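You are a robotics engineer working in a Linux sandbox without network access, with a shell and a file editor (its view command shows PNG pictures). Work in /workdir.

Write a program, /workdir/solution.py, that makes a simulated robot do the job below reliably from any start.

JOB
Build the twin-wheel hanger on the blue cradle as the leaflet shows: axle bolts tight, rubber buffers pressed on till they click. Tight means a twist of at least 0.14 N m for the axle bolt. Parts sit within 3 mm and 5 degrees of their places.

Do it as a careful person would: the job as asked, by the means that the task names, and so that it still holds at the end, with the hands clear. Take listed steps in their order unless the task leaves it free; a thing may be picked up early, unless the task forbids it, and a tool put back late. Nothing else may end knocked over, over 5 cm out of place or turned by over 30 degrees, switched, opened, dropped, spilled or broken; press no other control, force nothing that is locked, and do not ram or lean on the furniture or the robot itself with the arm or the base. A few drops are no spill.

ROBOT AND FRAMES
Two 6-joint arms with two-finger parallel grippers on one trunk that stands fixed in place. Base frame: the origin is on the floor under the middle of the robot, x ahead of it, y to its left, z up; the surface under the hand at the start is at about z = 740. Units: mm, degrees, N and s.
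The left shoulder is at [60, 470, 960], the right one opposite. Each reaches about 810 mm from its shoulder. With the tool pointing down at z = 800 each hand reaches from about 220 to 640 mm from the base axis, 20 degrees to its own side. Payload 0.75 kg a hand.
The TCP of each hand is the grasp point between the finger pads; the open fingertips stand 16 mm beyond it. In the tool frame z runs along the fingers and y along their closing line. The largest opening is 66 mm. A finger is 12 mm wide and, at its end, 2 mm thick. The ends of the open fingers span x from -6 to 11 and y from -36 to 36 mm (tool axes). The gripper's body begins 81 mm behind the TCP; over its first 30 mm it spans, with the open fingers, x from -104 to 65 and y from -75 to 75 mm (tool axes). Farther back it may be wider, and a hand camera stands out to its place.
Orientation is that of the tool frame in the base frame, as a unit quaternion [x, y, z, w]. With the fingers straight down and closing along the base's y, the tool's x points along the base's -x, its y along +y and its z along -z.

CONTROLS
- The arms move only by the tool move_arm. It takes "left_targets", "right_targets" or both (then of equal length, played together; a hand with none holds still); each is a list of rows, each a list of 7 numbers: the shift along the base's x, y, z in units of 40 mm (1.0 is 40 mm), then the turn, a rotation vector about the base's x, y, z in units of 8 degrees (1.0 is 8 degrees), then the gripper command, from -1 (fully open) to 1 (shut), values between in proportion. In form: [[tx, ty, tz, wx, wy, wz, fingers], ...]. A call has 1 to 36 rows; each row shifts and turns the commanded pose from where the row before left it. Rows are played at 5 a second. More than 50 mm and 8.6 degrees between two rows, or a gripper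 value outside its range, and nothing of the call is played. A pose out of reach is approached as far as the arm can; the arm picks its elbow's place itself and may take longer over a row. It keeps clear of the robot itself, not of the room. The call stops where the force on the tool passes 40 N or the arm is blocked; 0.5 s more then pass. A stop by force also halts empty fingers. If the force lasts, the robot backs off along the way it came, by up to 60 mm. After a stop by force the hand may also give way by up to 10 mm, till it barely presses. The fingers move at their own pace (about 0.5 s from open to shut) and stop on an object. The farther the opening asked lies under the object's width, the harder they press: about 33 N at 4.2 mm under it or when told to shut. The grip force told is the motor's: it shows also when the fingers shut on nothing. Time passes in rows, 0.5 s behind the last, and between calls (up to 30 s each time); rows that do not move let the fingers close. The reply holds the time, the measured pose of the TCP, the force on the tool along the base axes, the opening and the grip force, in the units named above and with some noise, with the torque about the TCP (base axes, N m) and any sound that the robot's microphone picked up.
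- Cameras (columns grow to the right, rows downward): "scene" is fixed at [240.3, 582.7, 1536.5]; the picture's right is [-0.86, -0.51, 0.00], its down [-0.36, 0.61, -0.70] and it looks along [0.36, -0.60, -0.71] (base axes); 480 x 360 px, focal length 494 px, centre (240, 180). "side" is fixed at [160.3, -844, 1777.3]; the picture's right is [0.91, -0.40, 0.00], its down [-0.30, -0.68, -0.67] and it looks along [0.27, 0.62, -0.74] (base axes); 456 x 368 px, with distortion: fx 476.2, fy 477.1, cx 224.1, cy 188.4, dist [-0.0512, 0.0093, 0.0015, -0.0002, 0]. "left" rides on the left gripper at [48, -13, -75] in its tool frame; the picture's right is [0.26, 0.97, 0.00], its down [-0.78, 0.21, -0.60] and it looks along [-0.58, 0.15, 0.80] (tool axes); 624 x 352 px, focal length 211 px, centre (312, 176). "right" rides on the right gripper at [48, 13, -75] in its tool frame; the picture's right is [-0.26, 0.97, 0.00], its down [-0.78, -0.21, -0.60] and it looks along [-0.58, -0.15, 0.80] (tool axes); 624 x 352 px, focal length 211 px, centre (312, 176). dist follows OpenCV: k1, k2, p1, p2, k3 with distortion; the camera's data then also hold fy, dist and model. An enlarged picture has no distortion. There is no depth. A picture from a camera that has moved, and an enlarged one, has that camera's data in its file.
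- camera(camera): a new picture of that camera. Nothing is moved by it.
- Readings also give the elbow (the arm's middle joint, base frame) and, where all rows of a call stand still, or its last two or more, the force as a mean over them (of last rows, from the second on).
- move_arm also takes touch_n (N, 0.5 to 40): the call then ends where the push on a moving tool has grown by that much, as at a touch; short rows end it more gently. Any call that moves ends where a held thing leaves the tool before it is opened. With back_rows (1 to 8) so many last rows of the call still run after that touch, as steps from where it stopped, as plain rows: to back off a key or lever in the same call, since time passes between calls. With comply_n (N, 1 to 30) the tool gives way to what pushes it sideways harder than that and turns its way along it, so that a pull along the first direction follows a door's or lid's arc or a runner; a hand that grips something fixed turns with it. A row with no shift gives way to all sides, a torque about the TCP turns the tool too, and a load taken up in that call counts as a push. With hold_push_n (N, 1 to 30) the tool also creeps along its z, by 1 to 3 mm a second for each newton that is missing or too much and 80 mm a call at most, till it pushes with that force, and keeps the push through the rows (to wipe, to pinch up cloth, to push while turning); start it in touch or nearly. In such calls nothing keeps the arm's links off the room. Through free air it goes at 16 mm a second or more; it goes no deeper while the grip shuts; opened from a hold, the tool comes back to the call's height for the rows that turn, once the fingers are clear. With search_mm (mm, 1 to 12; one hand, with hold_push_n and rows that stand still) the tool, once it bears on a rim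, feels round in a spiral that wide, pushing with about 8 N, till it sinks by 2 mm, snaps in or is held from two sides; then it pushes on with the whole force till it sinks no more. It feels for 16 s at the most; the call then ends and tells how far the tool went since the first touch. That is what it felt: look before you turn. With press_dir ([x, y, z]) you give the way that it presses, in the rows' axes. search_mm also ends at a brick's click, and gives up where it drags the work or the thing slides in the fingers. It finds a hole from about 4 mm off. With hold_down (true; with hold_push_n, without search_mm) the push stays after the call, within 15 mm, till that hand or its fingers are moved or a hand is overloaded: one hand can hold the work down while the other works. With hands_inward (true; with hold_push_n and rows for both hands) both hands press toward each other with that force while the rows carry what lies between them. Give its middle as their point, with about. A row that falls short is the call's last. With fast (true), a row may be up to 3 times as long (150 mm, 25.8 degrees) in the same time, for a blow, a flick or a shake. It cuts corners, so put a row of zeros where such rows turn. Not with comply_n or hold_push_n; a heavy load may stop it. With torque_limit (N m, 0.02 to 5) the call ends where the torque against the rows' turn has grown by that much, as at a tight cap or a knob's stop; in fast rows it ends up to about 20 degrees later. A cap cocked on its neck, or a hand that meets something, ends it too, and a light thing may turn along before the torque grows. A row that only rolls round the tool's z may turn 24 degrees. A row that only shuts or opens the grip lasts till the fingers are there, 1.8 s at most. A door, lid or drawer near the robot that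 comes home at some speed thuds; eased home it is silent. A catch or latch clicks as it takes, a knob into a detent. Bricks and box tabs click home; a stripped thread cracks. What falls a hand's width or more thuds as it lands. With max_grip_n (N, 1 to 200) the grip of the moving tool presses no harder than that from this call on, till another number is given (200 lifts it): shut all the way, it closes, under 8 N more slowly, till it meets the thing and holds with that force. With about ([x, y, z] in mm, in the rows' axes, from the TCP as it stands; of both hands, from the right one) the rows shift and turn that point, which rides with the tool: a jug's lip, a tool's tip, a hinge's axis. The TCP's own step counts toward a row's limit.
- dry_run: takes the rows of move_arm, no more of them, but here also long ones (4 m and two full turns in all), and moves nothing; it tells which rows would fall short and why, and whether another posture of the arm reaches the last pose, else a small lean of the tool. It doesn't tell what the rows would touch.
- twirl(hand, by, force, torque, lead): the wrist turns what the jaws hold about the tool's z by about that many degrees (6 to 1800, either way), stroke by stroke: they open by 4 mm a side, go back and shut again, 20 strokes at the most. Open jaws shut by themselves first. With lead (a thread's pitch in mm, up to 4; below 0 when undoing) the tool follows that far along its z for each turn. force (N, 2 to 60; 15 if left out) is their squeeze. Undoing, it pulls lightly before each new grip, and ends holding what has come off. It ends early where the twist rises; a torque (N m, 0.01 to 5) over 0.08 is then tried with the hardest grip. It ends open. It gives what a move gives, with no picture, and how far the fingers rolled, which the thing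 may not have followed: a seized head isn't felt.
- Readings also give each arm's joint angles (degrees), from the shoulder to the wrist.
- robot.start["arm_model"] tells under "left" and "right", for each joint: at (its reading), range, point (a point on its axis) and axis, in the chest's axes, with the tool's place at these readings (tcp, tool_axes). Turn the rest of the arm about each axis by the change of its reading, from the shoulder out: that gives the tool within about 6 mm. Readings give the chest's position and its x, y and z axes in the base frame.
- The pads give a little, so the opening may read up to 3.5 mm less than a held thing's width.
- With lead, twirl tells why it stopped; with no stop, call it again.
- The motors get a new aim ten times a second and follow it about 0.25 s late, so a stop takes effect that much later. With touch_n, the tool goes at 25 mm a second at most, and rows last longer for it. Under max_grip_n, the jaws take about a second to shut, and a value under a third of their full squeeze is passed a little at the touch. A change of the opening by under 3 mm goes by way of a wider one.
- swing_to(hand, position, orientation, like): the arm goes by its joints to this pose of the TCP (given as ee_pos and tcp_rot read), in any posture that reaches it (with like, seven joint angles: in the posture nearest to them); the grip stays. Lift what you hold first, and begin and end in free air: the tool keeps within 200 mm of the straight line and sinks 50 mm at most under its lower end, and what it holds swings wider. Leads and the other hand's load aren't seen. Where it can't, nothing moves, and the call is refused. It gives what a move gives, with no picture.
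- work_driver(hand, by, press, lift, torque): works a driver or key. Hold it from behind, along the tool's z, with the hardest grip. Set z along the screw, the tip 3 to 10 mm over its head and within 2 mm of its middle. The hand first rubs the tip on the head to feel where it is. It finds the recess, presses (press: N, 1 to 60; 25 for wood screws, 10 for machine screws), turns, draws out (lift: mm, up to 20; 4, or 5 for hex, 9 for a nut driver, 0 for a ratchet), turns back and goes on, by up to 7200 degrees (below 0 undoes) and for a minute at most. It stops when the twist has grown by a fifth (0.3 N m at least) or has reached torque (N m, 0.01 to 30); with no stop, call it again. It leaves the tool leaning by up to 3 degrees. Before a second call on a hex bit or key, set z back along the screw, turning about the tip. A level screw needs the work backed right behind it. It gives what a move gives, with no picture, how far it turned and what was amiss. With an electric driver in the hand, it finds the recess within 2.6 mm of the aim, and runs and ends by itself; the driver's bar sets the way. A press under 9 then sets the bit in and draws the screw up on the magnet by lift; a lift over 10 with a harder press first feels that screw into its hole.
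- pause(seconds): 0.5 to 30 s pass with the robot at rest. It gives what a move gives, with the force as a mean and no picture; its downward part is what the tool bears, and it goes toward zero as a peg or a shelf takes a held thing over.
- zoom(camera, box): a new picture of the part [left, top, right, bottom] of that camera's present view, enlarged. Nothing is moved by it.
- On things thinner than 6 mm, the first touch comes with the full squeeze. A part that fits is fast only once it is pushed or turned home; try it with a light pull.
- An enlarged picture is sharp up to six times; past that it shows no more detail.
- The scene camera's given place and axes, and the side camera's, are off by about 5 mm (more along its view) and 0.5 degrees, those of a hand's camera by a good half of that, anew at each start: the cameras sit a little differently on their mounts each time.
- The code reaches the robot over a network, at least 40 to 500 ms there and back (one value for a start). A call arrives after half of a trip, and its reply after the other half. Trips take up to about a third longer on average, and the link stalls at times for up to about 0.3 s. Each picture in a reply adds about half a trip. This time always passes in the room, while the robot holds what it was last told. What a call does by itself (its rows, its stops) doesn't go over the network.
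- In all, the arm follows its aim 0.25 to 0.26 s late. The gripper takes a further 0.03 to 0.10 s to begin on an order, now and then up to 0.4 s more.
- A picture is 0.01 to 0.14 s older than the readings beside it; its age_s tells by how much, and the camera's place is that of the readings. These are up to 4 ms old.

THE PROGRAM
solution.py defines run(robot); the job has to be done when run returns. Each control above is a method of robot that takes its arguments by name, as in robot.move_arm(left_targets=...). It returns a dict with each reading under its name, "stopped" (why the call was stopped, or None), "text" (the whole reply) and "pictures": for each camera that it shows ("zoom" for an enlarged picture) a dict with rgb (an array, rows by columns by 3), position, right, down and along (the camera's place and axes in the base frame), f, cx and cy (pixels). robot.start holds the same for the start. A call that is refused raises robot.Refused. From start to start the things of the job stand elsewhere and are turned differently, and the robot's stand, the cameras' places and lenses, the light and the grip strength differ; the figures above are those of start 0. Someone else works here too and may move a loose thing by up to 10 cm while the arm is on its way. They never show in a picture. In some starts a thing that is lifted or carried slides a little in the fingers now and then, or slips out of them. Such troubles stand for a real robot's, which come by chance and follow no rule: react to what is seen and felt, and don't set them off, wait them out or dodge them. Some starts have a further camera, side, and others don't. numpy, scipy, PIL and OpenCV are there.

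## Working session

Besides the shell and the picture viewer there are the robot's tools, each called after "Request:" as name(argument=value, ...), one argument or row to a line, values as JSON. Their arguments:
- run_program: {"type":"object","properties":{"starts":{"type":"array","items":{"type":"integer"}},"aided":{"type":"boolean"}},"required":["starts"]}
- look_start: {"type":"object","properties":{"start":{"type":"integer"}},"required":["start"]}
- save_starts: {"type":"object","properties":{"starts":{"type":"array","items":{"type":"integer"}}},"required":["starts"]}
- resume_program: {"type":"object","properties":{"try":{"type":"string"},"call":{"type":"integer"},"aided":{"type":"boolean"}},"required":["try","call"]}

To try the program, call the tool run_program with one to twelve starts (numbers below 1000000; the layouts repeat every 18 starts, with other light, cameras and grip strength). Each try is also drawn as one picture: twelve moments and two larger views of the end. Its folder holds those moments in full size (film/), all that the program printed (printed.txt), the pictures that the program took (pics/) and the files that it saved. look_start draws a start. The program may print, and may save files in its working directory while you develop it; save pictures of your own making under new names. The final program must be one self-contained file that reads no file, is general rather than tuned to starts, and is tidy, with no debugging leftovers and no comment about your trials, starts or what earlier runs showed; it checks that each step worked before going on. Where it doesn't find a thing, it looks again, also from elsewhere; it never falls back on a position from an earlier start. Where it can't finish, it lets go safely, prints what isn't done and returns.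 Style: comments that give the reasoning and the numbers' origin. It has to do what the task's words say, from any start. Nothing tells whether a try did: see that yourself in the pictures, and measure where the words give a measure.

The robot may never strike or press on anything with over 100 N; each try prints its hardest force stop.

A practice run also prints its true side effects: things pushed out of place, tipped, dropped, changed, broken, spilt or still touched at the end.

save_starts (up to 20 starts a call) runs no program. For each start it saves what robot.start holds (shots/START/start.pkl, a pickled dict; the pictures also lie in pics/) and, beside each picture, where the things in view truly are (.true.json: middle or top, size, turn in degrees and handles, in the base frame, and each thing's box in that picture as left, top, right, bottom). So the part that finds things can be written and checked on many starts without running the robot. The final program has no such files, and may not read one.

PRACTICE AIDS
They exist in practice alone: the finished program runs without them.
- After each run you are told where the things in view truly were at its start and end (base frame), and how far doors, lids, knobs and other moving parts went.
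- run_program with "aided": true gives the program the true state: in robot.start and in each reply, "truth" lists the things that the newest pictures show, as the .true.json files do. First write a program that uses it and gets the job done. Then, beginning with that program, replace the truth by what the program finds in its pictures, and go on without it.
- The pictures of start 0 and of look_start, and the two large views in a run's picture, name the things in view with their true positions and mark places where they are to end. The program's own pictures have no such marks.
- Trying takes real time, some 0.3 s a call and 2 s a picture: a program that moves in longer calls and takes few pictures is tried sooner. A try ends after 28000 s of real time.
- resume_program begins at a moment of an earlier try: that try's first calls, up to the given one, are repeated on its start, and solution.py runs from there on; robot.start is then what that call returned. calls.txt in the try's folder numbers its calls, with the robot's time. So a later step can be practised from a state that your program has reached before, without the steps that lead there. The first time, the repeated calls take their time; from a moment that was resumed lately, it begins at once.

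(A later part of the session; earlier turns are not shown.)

```bash
cd /workdir && wc -l src/*.py dev/*.py && cat src/h_bench.py
```

```text
    95 src/a_math.py
   155 src/b_shapes.py
   248 src/c_vision.py
   113 src/d_things.py
   298 src/e_arm.py
   164 src/f_find.py
   152 src/g_plan.py
   272 src/h_bench.py
   329 src/i_hands.py
   434 src/j_job.py
    15 dev/an1.py
    10 dev/an10.py
     9 dev/an11.py
    11 dev/an12.py
     8 dev/an13.py
    26 dev/an14.py
     8 dev/an15.py
    19 dev/an16.py
     7 dev/an17.py
    14 dev/an18.py
    19 dev/an19.py
    29 dev/an2.py
     8 dev/an20.py
    18 dev/an21.py
    16 dev/an22.py
    15 dev/an23.py
    21 dev/an3.py
    10 dev/an4.py
     8 dev/an5.py
    11 dev/an6.py
    17 dev/an7.py
     7 dev/an8.py
    22 dev/an9.py
    49 dev/ba1.py
    39 dev/ba2.py
    34 dev/ba3.py
     4 dev/build.py
    38 dev/calib.py
    77 dev/dbg.py
    29 dev/e1.py
     8 dev/ed.py
    37 dev/err1.py
    29 dev/err2.py
    53 dev/fing.py
     8 dev/fits.py
    10 dev/fr.py
    30 dev/g.py
    54 dev/geo.py
    10 dev/geo2.py
    37 dev/geo3.py
    18 dev/ins.py
     9 dev/jit.py
    49 dev/kin.py
    40 dev/lab.py
    24 dev/lay.py
    45 dev/lib.py
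     5 dev/m1.py
    22 dev/mh.py
    14 dev/mont.py
     8 dev/moves.py
     5 dev/notes.py
    40 dev/off.py
    20 dev/p_body.py
    21 dev/plansim.py
    13 dev/prof.py
    15 dev/pt.py
    11 dev/reloc.py
    13 dev/show.py
    31 dev/srch.py
    17 dev/stud.py
     5 dev/sv.py
    10 dev/t1.py
    29 dev/t10.py
    17 dev/t11.py
    17 dev/t12.py
    58 dev/t2.py
    13 dev/t3.py
    13 dev/t4.py
    38 dev/t5.py
    17 dev/t6.py
    27 dev/t7.py
     8 dev/t8.py
     8 dev/t9.py
     7 dev/tt.py
    11 dev/tw.py
     1 dev/x.py
    20 dev/xd.py
  3853 total


# ----------------------------------------------------------------------------------------------
# The bench: what is known to lie where, going about over it, and searching it
# ----------------------------------------------------------------------------------------------

# Poses from which the hands' cameras together show the whole bench: for each arm three rows (y), and in
# each row three places (x, lean). The middle one of the first row shows the cradle.
LOOKOUT_ROWS, LOOKOUT_PLACES = dict(left=(260, 110, 400), right=(-170, -330, -20)), ((420, 5), (330, -5), (500, 15))
CARRY_HEIGHT = BENCH + 72       # clears a bolt that stands in the hanger, the tallest thing at 63 mm
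FOUND = 0.6                     # the share of a thing's outline that has to lie on edges


def spread_round(tilt):
    """Yaws that spread axes of this tilt about 30 degrees apart."""
    return np.linspace(0, 360, max(round(12 * np.sin(tilt * RAD) ** 0.7), 1), endpoint=False)


class Bench:
    def __init__(self, robot):
        self.arms = [Arm(robot, side) for side in SIDES]
        self.cradle, self.frame, self.rest, self.board = make_cradle(), make_frame(), make_rest(), make_board()
        self.loose, self.built = [], []      # the parts that were found, and what is already on the cradle
        self.failed = []                     # the tool poses of grips that went wrong
        self.mistaken = []                   # the places where a closer look did not find what was expected
        self.lost_at, self.wood = None, 0

    @property
    def known(self):
        return [b for b in dict.fromkeys([self.cradle, self.frame, self.rest, self.board, *self.built, *self.loose]) if b.T is not None]

    def seat(self, name, side):
        return self.frame.T @ pose([0, side * (STUD_Y if name == 'buffer' else AXLE_Y), SEATS[name]])

    def seated(self, name, side):
        return next((part for part in self.built if part.name == name and (part.p - self.frame.p)[1] * side > 0), None)

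    def room(self, thing=None, at=None):
        """The room for handling a thing. To a pose under a fork, a wheel comes sideways."""
        behind = [app(thing.T, thing.corners)[:, 0].max() + 12] if thing else []
        room = Room(self.known, max([(self.cradle.p[0] if self.cradle.T is not None else 550) + 95, *behind]), self.failed)
        if at is not None and thing.name == 'wheel' and any(norm((at - self.seat('wheel', side))[:3, 3]) < 5 for side in SIDES.values()):
            room.sweep = np.outer(np.linspace(0, -SLIDE, 7), self.frame.T[:3, 0])
        return room

    # ---- going about ----

    def park_pose(self, arm):
        return pose([320, 470 * SIDES[arm.side], 1000], tool_axes(0, 0))

    def park(self, arm):
        if norm(arm.T[:3, 3] - self.park_pose(arm)[:3, 3]) > 40:
            self.travel(arm, self.park_pose(arm))

    def use(self, arm):
        for other in self.arms:
            if other is not arm:
                self.park(other)

    def travel(self, arm, goal, opening=None):
        """Straight up, across by the joints and straight down. Where the way across would dip, or swing toward
        the leaflet or the robot's trunk, it is taken higher, or nearer to the shoulder or farther from it."""
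        points = np.vstack([*hand_points(FULLY_OPEN), *([app(arm.in_hand, arm.part.corners)] if arm.part else [])])
        reach = max(app(T, points)[:, 0].max() - (app(T, points)[:, 2].min() - BENCH) / 2 for T in (arm.T, goal))
        room, ways = Room([], max(self.room().leaflet, reach)), []
        for higher, nearer in product((0, 40, 90), (0, 25, 50, -20)):
            up, over = (raised(T, max(CARRY_HEIGHT + higher - app(T, points)[:, 2].min(), 0)) for T in (arm.T, goal))
            a, b = (np.clip(arm.joints(T), LOWEST, HIGHEST) for T in (up, over))
            fold = nearer * np.array([0, -0.8, 1, 0, 0, 0])
            across = [a + (b - a) * s + fold * np.sin(np.pi * s) for s in np.linspace(0, 1, 21)]
            X = np.vstack([app(arm.local @ arm.model(q), points) for q in across])
            ways.append((min(X[:, 2].min() - CARRY_HEIGHT + 8, room.gap(X), trunk_gap(arm, X) - 15), up, across, over))
            if ways[-1][0] > 0:
                break
        _, up, across, over = max(ways, key=lambda way: way[0])
        arm.follow(np.clip([*arm.line(up), *across, *arm.line(goal, over)], LOWEST - 3, HIGHEST + 1), 30 if arm.part else 45, opening)

    # ---- looking about ----

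    def orient(self, arm, view):
        """Corrects the arm's idea of where it is by the cradle in this view; tells if that could be done."""
        start = view.T = arm.model(view.q) @ arm.mount
        freedom = Freedom(view, arm.camera_doubt(view.q))
        share, count = fit(view, [self.cradle], [freedom], self.known)[self.cradle]
        if share < FOUND or count < 40:
            view.T, freedom.doubt = start, arm.camera_doubt(view.q)
        arm.believe(view, freedom.doubt)
        return view.T is not start

    def lookouts(self, arms, near=None):
        """Takes the arms to one lookout after another, the nearest to a place first, and gives their views."""
        places = [(arm, x, LOOKOUT_ROWS[arm.side][row], lean) for row in range(3) for arm in arms for x, lean in LOOKOUT_PLACES]
        if near is not None:
            places.sort(key=lambda place: np.hypot(place[1] + 70 + 4 * place[3] - near[0], (place[2] - near[1]) / 2))
        for arm, x, y, lean in places:
            self.use(arm)
            self.travel(arm, pose([x, y, 1000], tool_axes(-15 * SIDES[arm.side], lean)), FULLY_OPEN)
            yield arm, arm.look()

    def begin(self):
        """Parks the arms, and has each find its camera's mount, the bench's grey and the cradle."""
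        for arm in self.arms:
            arm.swing(arm.joints(self.park_pose(arm)))
        for arm in self.arms:
            for _, view in self.lookouts([arm]):
                if arm.grey is None:
                    arm.find_mount(view)
                    t, seen = bench_map(view, BENCH)
                    arm.grey = view.grey = np.median(t[seen], axis=0)
                if self.cradle.T is None:
                    best = matches(view, self.cradle, BENCH + CRADLE_TOP, [0], [])[:1]
                    self.cradle.T = pose([*best[0][1][:2], BENCH]) if best else None
                if self.cradle.T is not None and self.orient(arm, view):
                    self.scan(arm, view)
                    break
                if arm is self.arms[0]:
                    self.cradle.T = None
            else:
                raise Trouble('the cradle is not to be found')

    def missing(self):
        names = [thing.name for thing in (self.frame, self.board) if thing.T is None]
        return names + [name for name in PART_NAMES if sum(part.name == name for part in self.loose + self.built) < 2]

    def search(self, name):
        """Looks round till all things of this name are found, first where the last one was lost."""
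        if name in self.missing():
            for arm, view in self.lookouts(self.arms if name == 'frame' else self.arms[::-1], self.lost_at):
                self.orient(arm, view)
                self.scan(arm, view)
                if name not in self.missing():
                    break
            else:
                self.mistaken = []
                return
        self.lost_at = None

    def forget(self, thing):
        """A thing is gone from its place. If it stood on the board, that may have been moved with all on it."""
        on_board = lambda part: self.board.T is not None and self.board.gap(part.p[None]) < 3
        gone = [thing, self.board, *filter(on_board, self.loose)] if on_board(thing) else [thing]
        self.loose, self.lost_at = [part for part in self.loose if part not in gone], thing.middle
        for other in gone:
            other.T = None

    def scan(self, arm, view, names=('frame', 'board', *PART_NAMES)):
        """Tries the guesses that a view gives for all that is missing, first those near where it was lost."""
        for name in names:
            if name not in self.missing() or (name in ON_BOARD and self.board.T is None):
                continue
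            if name == 'frame':
                guesses = matches(view, self.frame, BENCH + 18, range(0, 360, 10), [])[:1]
            elif name == 'board':
                guesses = matches(view, self.board, BENCH + 20, range(-90, 90, 10), self.known)[:1]
            elif name == 'bolt':
                guesses = specks(view, self.known)[:8]
            else:
                alike = [part for part in self.built[1:] + self.loose if part.name == name or name in ('wheel', 'washer')]
                guesses = matches(view, Part(name), BENCH + 16, [0], alike + [self.board] * (name == 'wheel' and not self.built))[:4]
            if self.lost_at is not None and name in PART_NAMES:
                guesses = apart(guesses + (strays(view, self.known) if name in ('washer', 'bolt') else []), 12)
                guesses = sorted(guesses, key=lambda guess: norm(guess[1] - self.lost_at))[:8]
            for score, place, yaw in guesses:
                if name in self.missing() and (name == 'bolt' or score > 0.48 or self.lost_at is not None):
                    close = copy(view)
                    close.pictures = view.pictures[:1]
                    arm.enlarge(close, place, 125 if name in ('frame', 'board') else 45)
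                    if name == 'frame':
                        self.identify_frame(close, place, yaw)
                    elif name == 'board':
                        self.identify_board(close, place, yaw)
                    else:
                        self.identify_part(close, place, name)

    def identify_frame(self, view, place, yaw):
        """The frame need not lie level."""
        self.rest.T, guess = None, self.frame_at_rest(pose(place, rz(yaw)))
        self.frame.T = raised(guess, max(BENCH + 9 - guess[2, 3], 0))
        share, count = fit(view, [self.frame], [Freedom(self.frame, [6, 6, 5, 4, 4, 4])], self.known)[self.frame]
        if share < FOUND or count < 200:
            self.frame.T = None
            return
        self.wood = 0
        self.measure_rest(view)

    def measure_rest(self, view):
        """Little of the wooden rest shows, so the views are added up. In doubt it is taken to be under the frame."""
        z = BENCH + REST_TOP
        under_frame = bench_map(view, z)[1] & ~open_map(view, z, [self.frame])[1]
        self.wood = 0.7 * self.wood + votes(view, self.rest, z, [b for b in self.known if b is not self.rest]) + 0.05 * under_frame
        distance = norm(GRID[..., :2] - self.frame.middle[:2], axis=-1)
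        templates = {yaw: np.maximum(footprint(self.rest, yaw), 0) for yaw in range(0, 360, 4)}
        for _, place, yaw in best_places(np.float32(self.wood * ramp(distance, 260, 80)), templates, z, 0.02)[:1]:
            self.rest.T = pose([*place[:2], BENCH], rz(yaw))
            fit(view, [self.rest], [Freedom(self.rest, [3, 3, 0, 0, 0, 2.5])], self.known)

    def identify_board(self, view, place, yaw):
        """The board is the same both ways round; the parts on it tell its ends apart."""
        options = []
        for turn in (yaw, yaw + 180):
            board = make_board()
            board.T, parts = pose([*place[:2], BENCH], rz(turn)), [Part(name) for name in ON_BOARD for _ in BOARD_ROWS]
            for part, y in zip(parts, BOARD_ROWS * 3):
                part.T = board.T @ pose([ON_BOARD[part.name][0], y, ON_BOARD[part.name][1]])
            fit(view, [board, *parts], [Freedom([board, *parts], [5, 5, 1, 0, 0, 4])], self.known)
            found = fit(view, [board, *parts], [Freedom(part, [1, 1, 0, 0, 0, 0]) for part in parts], self.known, coarse=False)
            if found[board][0] > FOUND and min(count for _, count in found.values()) > 8:
                options.append((sum(share for share, _ in found.values()), board.T, [part for part in parts if found[part][0] > 0.5]))
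        if options:
            _, self.board.T, parts = max(options, key=lambda option: option[0])
            self.loose += [part for part in parts if all(norm(part.p - other.p) > 10 for other in self.loose)]

    def floor(self, places, without=None):
        """The height of what lies under each place."""
        eye = np.mean(np.atleast_2d(places), axis=0) + 1e5 * UP
        rays = unit(np.atleast_2d(places) - eye)
        depth = cast([b for b in self.known if not b.held and b is not without], eye, rays)[0]
        return np.maximum(eye[2] + depth * rays[:, 2], BENCH).reshape(np.shape(places)[:-1])

    def frame_at_rest(self, T):
        """How the frame comes to lie at a place: with its centre of weight as low as what is under it allows."""
        T, points = level(T, BENCH), self.frame.underside
        heights = self.floor(app(T, points), self.frame) - BENCH
        z, *slope = linprog([1, *FRAME_WEIGHT_AT], -np.c_[np.ones(len(points)), points[:, :2]], -heights, bounds=(None, None)).x
        return raised(T, z) @ pose(R=turn_onto(UP, [-slope[0], -slope[1], 1]))

    def likely_poses(self, view, place, part):
        """Poses that put a part where this view shows a place, each with a bonus and how unsure its height and tilt are.

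        It may have fallen into its seat. It may rest at one of the first two places on the line of sight that have
        a floor under them. Next to a step in the floor, or if it fell from a hand, it may lean any way."""
        def seen_at(floor, T):
            z = floor + app(T, part.centre)[2]
            return pose([*(view.p + (place - view.p) * (z - view.p[2]) / (place[2] - view.p[2]))[:2], floor]) @ T

        if self.built and part.name != 'bolt':
            for seat in (self.seat(part.name, side) for side in SIDES.values() if not self.seated(part.name, side)):
                if norm(seen_at(seat[2, 3], part.resting(0, 0))[:3, 3] - seat[:3, 3]) < 15:
                    yield 0.05, 0.5, seat
        heights = BENCH + np.arange(60, -1, -1)
        line = np.array([seen_at(z + min(8 - part.height / 2, 0), np.eye(4))[:3, 3] for z in heights])
        stops = np.flatnonzero(np.diff(self.floor(line) > heights - 0.5, prepend=False))[:3:2]
        for floor in heights[stops]:
            if part.name == 'bolt' and floor == BENCH:      # here it has to match by its shading as well
                for likeness, T in match_bolt(view, app(seen_at(floor, part.resting(80, 0)), part.centre), self.known):
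                    yield likeness - 0.3, 0, T
            elif part.name == 'bolt':
                yield from ((0, 4, seen_at(floor, part.resting(80, yaw))) for yaw in range(0, 360, 20))
            else:
                yield from ((0, 0.5, seen_at(floor, part.resting(tilt, yaw))) for tilt in part.rests for yaw in spread_round(tilt))
        around = self.floor(line[stops[0]] + circle(0 * UP, part.radius + 3, 3)[0])
        if self.lost_at is not None and (np.ptp(around) > 1 or part.name in ('bush', 'buffer')):
            tilts = (20, 45, 75) if len(part.rests) == 1 else range(0, 181, 30)
            for floor in {round(around.min()), heights[stops[0]]}:
                yield from ((-0.08, 10, seen_at(floor, part.resting(tilt, yaw))) for tilt in tilts for yaw in spread_round(tilt))

    def identify_part(self, view, place, name):
        """Takes the likely pose that fits best, if it fits well. A place where a closer look found nothing counts for less."""
        part, best = Part(name), (0, None)
        for bonus, unsure, part.T in self.likely_poses(view, place, part):
            hopeless = bonus < 0 and unsure and best[0] < 0.3 and name in ('washer', 'bolt')
            if best[0] < 0.93 + bonus and not hopeless:
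                aside, spin = (3.5, 12) if unsure else (1.2, 6)
                freedom = Freedom(part, [aside, aside, 1 + unsure / 3, unsure, unsure, spin], pose(part.middle))
                share, count = fit(view, [part], [freedom], self.known)[part]
                score = share + bonus - 0.1 * sum(norm(part.middle - other) < 12 for other in self.mistaken)
                if score > best[0] and count > (80 if name == 'bolt' else 30) and has_colour(view, part, self.known):
                    best = score, part.T
        score, part.T = best
        note('identify', name, place, round(score, 2), *([part.middle, round(angle(part.T[:3, 2], UP))] if score else []))
        if score > 0.7 and all(norm(part.middle - other.middle) > 12 for other in self.loose + self.built[1:]):
            self.loose.append(part)
```

```bash
cd /workdir && cat src/i_hands.py
```

```text
# ----------------------------------------------------------------------------------------------
# Handling: measuring from close by, picking up and setting down
# ----------------------------------------------------------------------------------------------

WEIGHT = dict(frame=4.7, wheel=0.4, bush=0.15, washer=0.05, bolt=0.35, buffer=0.05)     # N, from their sizes
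HARDEST, EMPTY = 200, 3.0       # the squeeze that lifts the limit, and the opening under which nothing is held
SQUEEZE = dict(frame=HARDEST, wheel=15, bush=25, washer=12, bolt=25, buffer=15)         # N
PIVOT = np.array([np.mean(PINS), 0, 0])     # on the cradle; the frame has some 2 degrees of play about it


class Hands(Bench):
    # ---- measuring ----

    def sight(self, arm, spot, hiding=()):
        """A view, with the arm measured against the cradle and the hanger as far as they are in it."""
        view = arm.look(spot)
        start = view.T = arm.model(view.q) @ arm.mount
        arm.believe(view, arm.camera_doubt(view.q))
        before = [thing.T for thing in self.built]
        camera = Freedom([view, arm.part] if arm.part else view, arm.camera_doubt(view.q))
        play = [Freedom(self.built, [0.3, 0.3, 0, 0, 0, 1], self.cradle.T @ pose(PIVOT))] if self.built else []
        found = fit(view, [self.cradle, *self.built[:1]], [camera, *play], [*self.known, *hiding]).values()
        count = sum(n for _, n in found)
        if count < 60 or sum(share * n for share, n in found) < FOUND * count:
            view.T, camera.doubt = start, arm.camera_doubt(view.q)
            for thing, T in zip(self.built, before):
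                thing.T = T
        view.doubt = camera.doubt + np.diag([0.3] * 3 + [0.1] * 3) ** 2
        arm.believe(view, view.doubt)
        return view

    def step_back(self, arm):
        arm.follow(arm.line(pose([-12, 12 * SIDES[arm.side], 20]) @ arm.T), 15)

    def locate(self, arm, thing, seat=None):
        """Measures a thing from close by, and if need be from a little higher, where it glints differently.
        If it isn't about where it was, it has to be looked for anew."""
        lying = 45 < angle(thing.T[:3, 2], UP) < 135
        for again in (False, True):
            if again:
                self.step_back(arm)
            view = self.sight(arm, (thing.middle, thing.radius + 10))
            start, was, options = view.T, seat() if seat else thing.T, []
            for wider, rest in ((1, [0.5, 0.5, 0.5]), (2.5, [3, 4, 4])):        # what has fallen may lie on other things
                view.T, thing.T = start, was
                sigma = wider * np.r_[3, 3, 2, 2, 2, 2] if thing is self.frame else [2.5 * wider, 2.5 * wider, *rest, 5 * wider * lying]
                share, count = fit(view, [thing], [Freedom(thing, sigma, pose(thing.middle)), Freedom(view, view.doubt)], self.known)[thing]
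                if count > 25 and (thing is self.frame or has_colour(view, thing, self.known)):
                    options.append((share - 0.13 * (wider > 1 and thing.name == 'bolt') - 0.05 * (wider > 1), thing.T, view.T))
                    if share > (0.6 if thing.name in ('frame', 'bolt') else 0.8):
                        break
            share, thing.T, view.T = max(options, key=lambda option: option[0], default=(0, was, start))
            if share > (0.45 if thing.name == 'bolt' else 0.58):
                arm.believe(view, view.doubt)
                return view
            thing.T, view.T = was, start
        self.forget(thing)
        if isinstance(thing, Part):
            self.scan(arm, view, [thing.name])
            self.mistaken.append(self.lost_at)
        raise Trouble(f'the {thing.name} is not where it was expected')

    def post_watcher(self, arm, place):
        """Takes the other hand to where it sees a place from the side, well clear of this one."""
        other = self.arms[1 - self.arms.index(arm)]
        way = unit((place - other.shoulder) * [1, 1, 0])
        self.travel(other, pose((place - 235 * way) * [1, 1, 0] + (BENCH + 125) * UP, tool_axes(heading(way), 20)), FULLY_OPEN)
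        return other

    def measure_hold(self, arm, spot, watcher=None):
        """Measures the arm and how the thing sits in its fingers; gives the views. The thing turns most easily
        about their closing line, and may have slid."""
        self.check_grip(arm)
        part, views = arm.part, [self.sight(watcher, spot, make_fingers(arm.width, arm.T))] if watcher else []
        views.append(self.sight(arm, spot))
        options, watched_from = [], views[0].T
        if part.name == 'bolt' and abs(arm.in_hand[1, 2]) < 0.5:      # the opening tells if flats or corners face the fingers
            arm.in_hand = arm.in_hand @ pose(R=rz(heading(arm.in_hand[1, :2]) - 90 * (arm.width > 19.6)))
        pads = arm.T @ pose(TIP - [0, 0, 4])
        for slid, turned in [(1, 0), (3.5, 0)] + [(2, turned) for turned in (15, -15, 30, -30) if watcher]:
            part.T, views[0].T = pads @ pose(R=ry(turned)) @ inv(pads) @ arm.T @ arm.in_hand, watched_from
            freedom = Freedom(part, [1.5 * slid, 0.6, 1.5 * slid, 1.5 * slid, 3 * slid, 1.5 * slid], pads)
            share, count = fit(views, [part], [freedom] + [Freedom(view, view.doubt) for view in views[:-1]],
                               self.known + make_fingers(arm.width, arm.T))[part]
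            options.append(((share - 0.08 * (slid > 1)) * (count > 15), part.T))
            if options[-1][0] > 0.78:
                break
        share, T = max(options, key=lambda option: option[0])
        if share > 0.4:
            arm.in_hand = inv(arm.T) @ T
        arm.carry_along()
        if share <= 0.4:
            raise Trouble(f'the {part.name} is not to be seen in the hand')
        return views

    # ---- picking up ----

    def descend(self, arm, goal, opening, over=6.0):
        """From the height of a look, takes the open fingers down round a thing; the last stretch goes by feel.
        Tells how far they stay short."""
        arm.follow(arm.line(raised(goal, over + 1), raised(goal, HOVER)), 10, opening)
        arm.settle(raised(goal, over), TIP, 1.0, 3)
        return arm.lower(goal, TIP, 2.0, 10)

    @contextmanager
    def risking(self, tool):
        """If what is done within goes wrong, this tool pose is shunned from then on."""
        self.failed.append(tool)
        yield
        self.failed.pop()

    def take_hold(self, arm, thing, in_hand):
        arm.part, arm.in_hand, thing.held = thing, in_hand, True
        arm.load, arm.source, arm.troubles = WEIGHT[thing.name], thing.T, 0

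    def pick(self, arm, key, thing):
        """Grips a thing where it lies. If a look from close by shows it elsewhere, the hand goes there and looks again."""
        self.use(arm)
        over = None
        for _ in range(3):
            room = self.room(thing)
            room.favourite = over
            way = room.reaches([arm], thing, thing.T, [(arm, key)]).get((arm, key))
            if not way:
                raise Trouble(f'the {thing.name} is out of reach')
            _, goal, opening, width = way
            if over is not None and (abs(pose_error(goal, over)) < 10).all():
                break
            over = goal
            with self.risking(goal):
                self.travel(arm, raised(goal, HOVER), FULLY_OPEN)
            self.locate(arm, thing)
        with self.risking(goal):
            short = self.descend(arm, goal, opening)
            note('short', round(short, 1))
            if short > 5:
                raise Trouble(f'the fingers do not get down round the {thing.name}')
            arm.set_fingers(0, max_grip_n=SQUEEZE[thing.name])
            if not width - 5.5 < arm.width < width + 2:
                raise Trouble(f'the grip on the {thing.name} failed')
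        # The closing fingers push the thing to the middle between them, and turn it square to them.
        hold = inv(arm.T) @ thing.T
        if thing is self.frame:
            square, point = turn_onto(hold[:3, 1] * np.sign(hold[1, 1]), [0, 1, 0]), FORK_GRIP * [1, key[1][0], 1]
        elif key[1] == 'pinch':
            square, point = turn_onto(hold[:3, 2] * np.sign(hold[1, 2]), [0, 1, 0]), thing.grip * UP
        else:
            square, point = turn_onto(hold[:3, 2], hold[:3, 2] * [1, 0, 1]), (SHANKS[thing.name][0] if key[1] == 'shank' else thing.grip) * UP
        point = app(hold, point)
        self.take_hold(arm, thing, pose([0, -point[1], 0]) @ about(point, square) @ hold)

    def stages(self, thing):
        """Free places on the cradle where a thing can be set down for a new grip, each 2 mm over its floor."""
        if thing is self.frame:     # on both pads, with its tail beside the pins
            places = [pose([17, 55 * side, PLATE]) for side in (1, -1)]
        elif thing.name == 'wheel':
            places = [pose([-10, 50 * side, PLATE]) for side in (1, -1)]
        else:
            ways = [(0, 0)] if thing.name != 'bolt' else []
            if thing.name == 'bolt' or angle(thing.T[:3, 2], UP) > 45:       # what lies badly is first laid down better
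                ways += [(tilt, yaw) for tilt in thing.rests if 0 < tilt < 180 for yaw in range(0, 360, 45)]
            places = [pose([-65, 65 * side, 0]) @ thing.resting(*way) for side in (1, -1) for way in ways]
        places = [raised(self.cradle.T @ place, CRADLE_TOP + 2) for place in places]
        return [T for T in places if all(norm(app(T, thing.centre) - part.middle) > 50 for part in self.loose if part is not thing)]

    def plan(self, thing, seat, stages):
        """The arm and grip that take a thing to its seat. Where no one grip serves well at both ends, they take
        it to a stage instead. Costs up to 7 are easy; a stage costs 4."""
        here, there = (self.room(thing, T).reaches(self.arms, thing, T) for T in (thing.T, seat))
        best = *best_carry(here, there), None
        for stage in stages:
            if best[0] > 7 and (abs(pose_error(stage, thing.T)) > 15).any():
                between = self.room(thing).reaches(self.arms, thing, stage, {*here, *there})
                cost, arm, key = best_carry(here, between)
                cost += min(best_carry(between, there)[0], 25) + 4
                best = min(best, (cost, arm, key, stage), key=lambda plan: plan[0])
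        return best

    def fetch(self, thing, seat, may_lift=True):
        """Grips a thing so that it can be put on its seat; gives the arm."""
        for _ in range(4):
            if thing.held:
                return next(arm for arm in self.arms if arm.part is thing)
            cost, arm, key, stage = self.plan(thing, seat, self.stages(thing) if may_lift else [])
            note(thing.name, arm and arm.side[0], key, round(cost, 1), 'stage' * (stage is not None))
            if arm is None:
                break
            self.pick(arm, key, thing)
            if stage is not None:
                self.set_down(arm, stage)
        raise Trouble(f'there is no way to grip the {thing.name}')

    # ---- carrying and setting down ----

    def check_grip(self, arm):
        if arm.width < EMPTY:
            raise Trouble(f'the {arm.part.name} has slipped from the fingers')

    def tool_for(self, arm, target, like):
        """The tool pose that gives the held thing this pose. A round part only needs its axis to be right."""
        R = target[:3, :3]
        if arm.part is not self.frame:
            R = turn_onto((like @ arm.in_hand)[:3, 2], R[:, 2]) @ (like @ arm.in_hand)[:3, :3]
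        return pose(target[:3, 3], R) @ inv(arm.in_hand)

    def easiest_hold(self, arm, target):
        """The cost and the tool pose of the easiest way to hold the thing in a pose; a round one may be spun."""
        poses = [target @ pose(R=rz(spin)) @ inv(arm.in_hand) for spin in ([0] if arm.part is self.frame else range(0, 360, 5))]
        cost, goal, _ = self.room(arm.part, target).easiest(arm, [(0, T) for T in poses], arm.width, arm.part)
        return (cost, goal) if goal is not None else min(((strain(arm, T) + 50, T) for T in poses), key=lambda option: option[0])

    def carry(self, arm, target, height, planned=None):
        """Takes the held thing to a height over a pose, holding it as is easiest in the planned pose."""
        cost, goal = self.easiest_hold(arm, target if planned is None else planned)
        if cost == np.inf:
            raise Trouble(f'the {arm.part.name} is held so that it does not reach its place')
        goal = self.tool_for(arm, target, goal)
        self.use(arm)
        self.rise(arm, 25)      # slowly, for it may stand on a peg
        self.travel(arm, raised(goal, height))
        return goal

    def bring(self, arm, target, entry=0.0, planned=None, watched=False, beside=None):
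        """Brings the held thing to 3 mm over a pose's entry, measured from close by; gives the tool pose at the
        target. That is a function, as it may be known better after each look. The hand's own camera can't tell
        a long part's tilt, so the other hand may watch; it also measures a loose part beside the target."""
        part = arm.part
        goal = self.carry(arm, target(), entry + HOVER, planned)
        self.measure_hold(arm, (part.middle - HOVER / 2 * UP, part.radius + HOVER / 2))
        watcher = None
        for look in range(4):
            goal = self.tool_for(arm, target(), goal)
            if not allowed(arm.joints(raised(goal, entry))):
                raise Trouble(f'the {part.name} has turned in the fingers')
            if look and (abs(pose_error(raised(goal, entry + 10), arm.T)) < [6, 6, 8, 5, 5, 5]).all():
                break
            arm.follow(arm.line(raised(goal, entry + 10)), 8)
            watcher = watcher or watched and self.post_watcher(arm, part.p)
            views = self.measure_hold(arm, (part.middle - 8 * UP, part.radius + 12), watcher)
            if beside:
                was, scene = beside.T, self.known + make_fingers(arm.width, arm.T)
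                if fit(views, [beside], [Freedom(beside, [1.5, 1.5, 0.3, 0, 0, 0])], scene)[beside][0] < 0.45:
                    beside.T = was
                if not has_colour(views[0], beside, scene):
                    self.built.remove(beside)
                    self.forget(beside)
                    raise Trouble(f'the {beside.name} is gone from its place')
        else:
            raise Trouble(f'the {part.name} does not keep still in the fingers')
        point = self.lead_point(arm)
        for height in (7, 4):
            arm.nudge(raised(goal, entry + height), point)
        arm.settle(raised(goal, entry + 3), point)
        return goal

    def insert(self, arm, entry, *stages):
        """Takes the tip of the held part into a hole; each stage is a tool pose to aim at and a depth under the entry.

        The arm jitters by more than the hole's play, so the tip may land on the rim. To feel about there for
        long would turn the part in the fingers: it is lifted and aimed anew instead."""
        point, width = self.lead_point(arm), arm.width
        for again in (False, True):
            if again:
                self.rise(arm, 6)
                arm.settle(raised(stages[0][0], entry + 3), point)
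            for goal, depth in stages:
                left = arm.lower(raised(goal, entry - depth), point, 1.0, 6, patience=5)
            note('peck', arm.part.name, round(left, 1), pose_error(goal, arm.T, point)[:2], round(arm.width - width, 1))
            self.check_grip(arm)
            if abs(arm.width - width) > 0.7:
                raise Trouble(f'the {arm.part.name} has moved in the fingers')
            if left < 1.5 and norm(pose_error(goal, arm.T, point)[:2]) < 3.5:
                return
        raise Trouble(f'the {arm.part.name} does not go into its hole')

    def lead_point(self, arm):
        """The point of the held thing that has to be most exact, in the tool's frame."""
        return app(arm.in_hand, PIVOT - [FRAME_SEAT[0, 3], 0, 0] if arm.part is self.frame else [0, 0, 0])

    def fingertip_height(self, arm, tool):
        return app(tool, hand_points(arm.width)[0])[:, 2].min()

    def let_go(self, arm, room=5.0):
        part, arm.part, arm.load = arm.part, None, 0.0
        if part:
            part.held = False
        arm.set_fingers(arm.width + 2 + 2 * room)

    def rise(self, arm, height=HOVER):
        arm.follow(arm.line(raised(arm.T, height)), 10)

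    def set_down(self, arm, stage):
        """By feel; the next grip begins with a look anyway."""
        part = arm.part
        goal = self.carry(arm, stage, 10)
        self.check_grip(arm)
        arm.lower(raised(goal, -12), app(arm.in_hand, part.centre), 2.0, 8)
        part.T = pose([*part.p[:2], stage[2, 3] - 2], stage[:3, :3])
        arm.part = None
        part.held = False
        self.let_go(arm)
        self.rise(arm)

    def put_away(self, arm):
        part = arm.part
        places = self.stages(part) + [raised(arm.source, 2)] * (part.name in ('wheel', 'bolt'))
        if not places:
            raise Trouble(f'there is no room to set the {part.name} down')
        self.set_down(arm, min(places, key=lambda place: self.easiest_hold(arm, place)[0]))

    def recover(self):
        """After trouble: makes each arm's command known again and takes its hand clear. A thing that is still
        held gets one more try with the same grip, and is then set down."""
        for arm in self.arms:
            arm.swing(arm.q)
            part = arm.part
            if not part or arm.width < EMPTY:
                self.let_go(arm)
                if part:
                    self.forget(part)
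            if arm.T[2, 3] < CARRY_HEIGHT + 30:
                self.rise(arm)
        for arm in self.arms:
            if arm.part:
                arm.troubles += 1
                if arm.troubles > 1:
                    self.put_away(arm)
```

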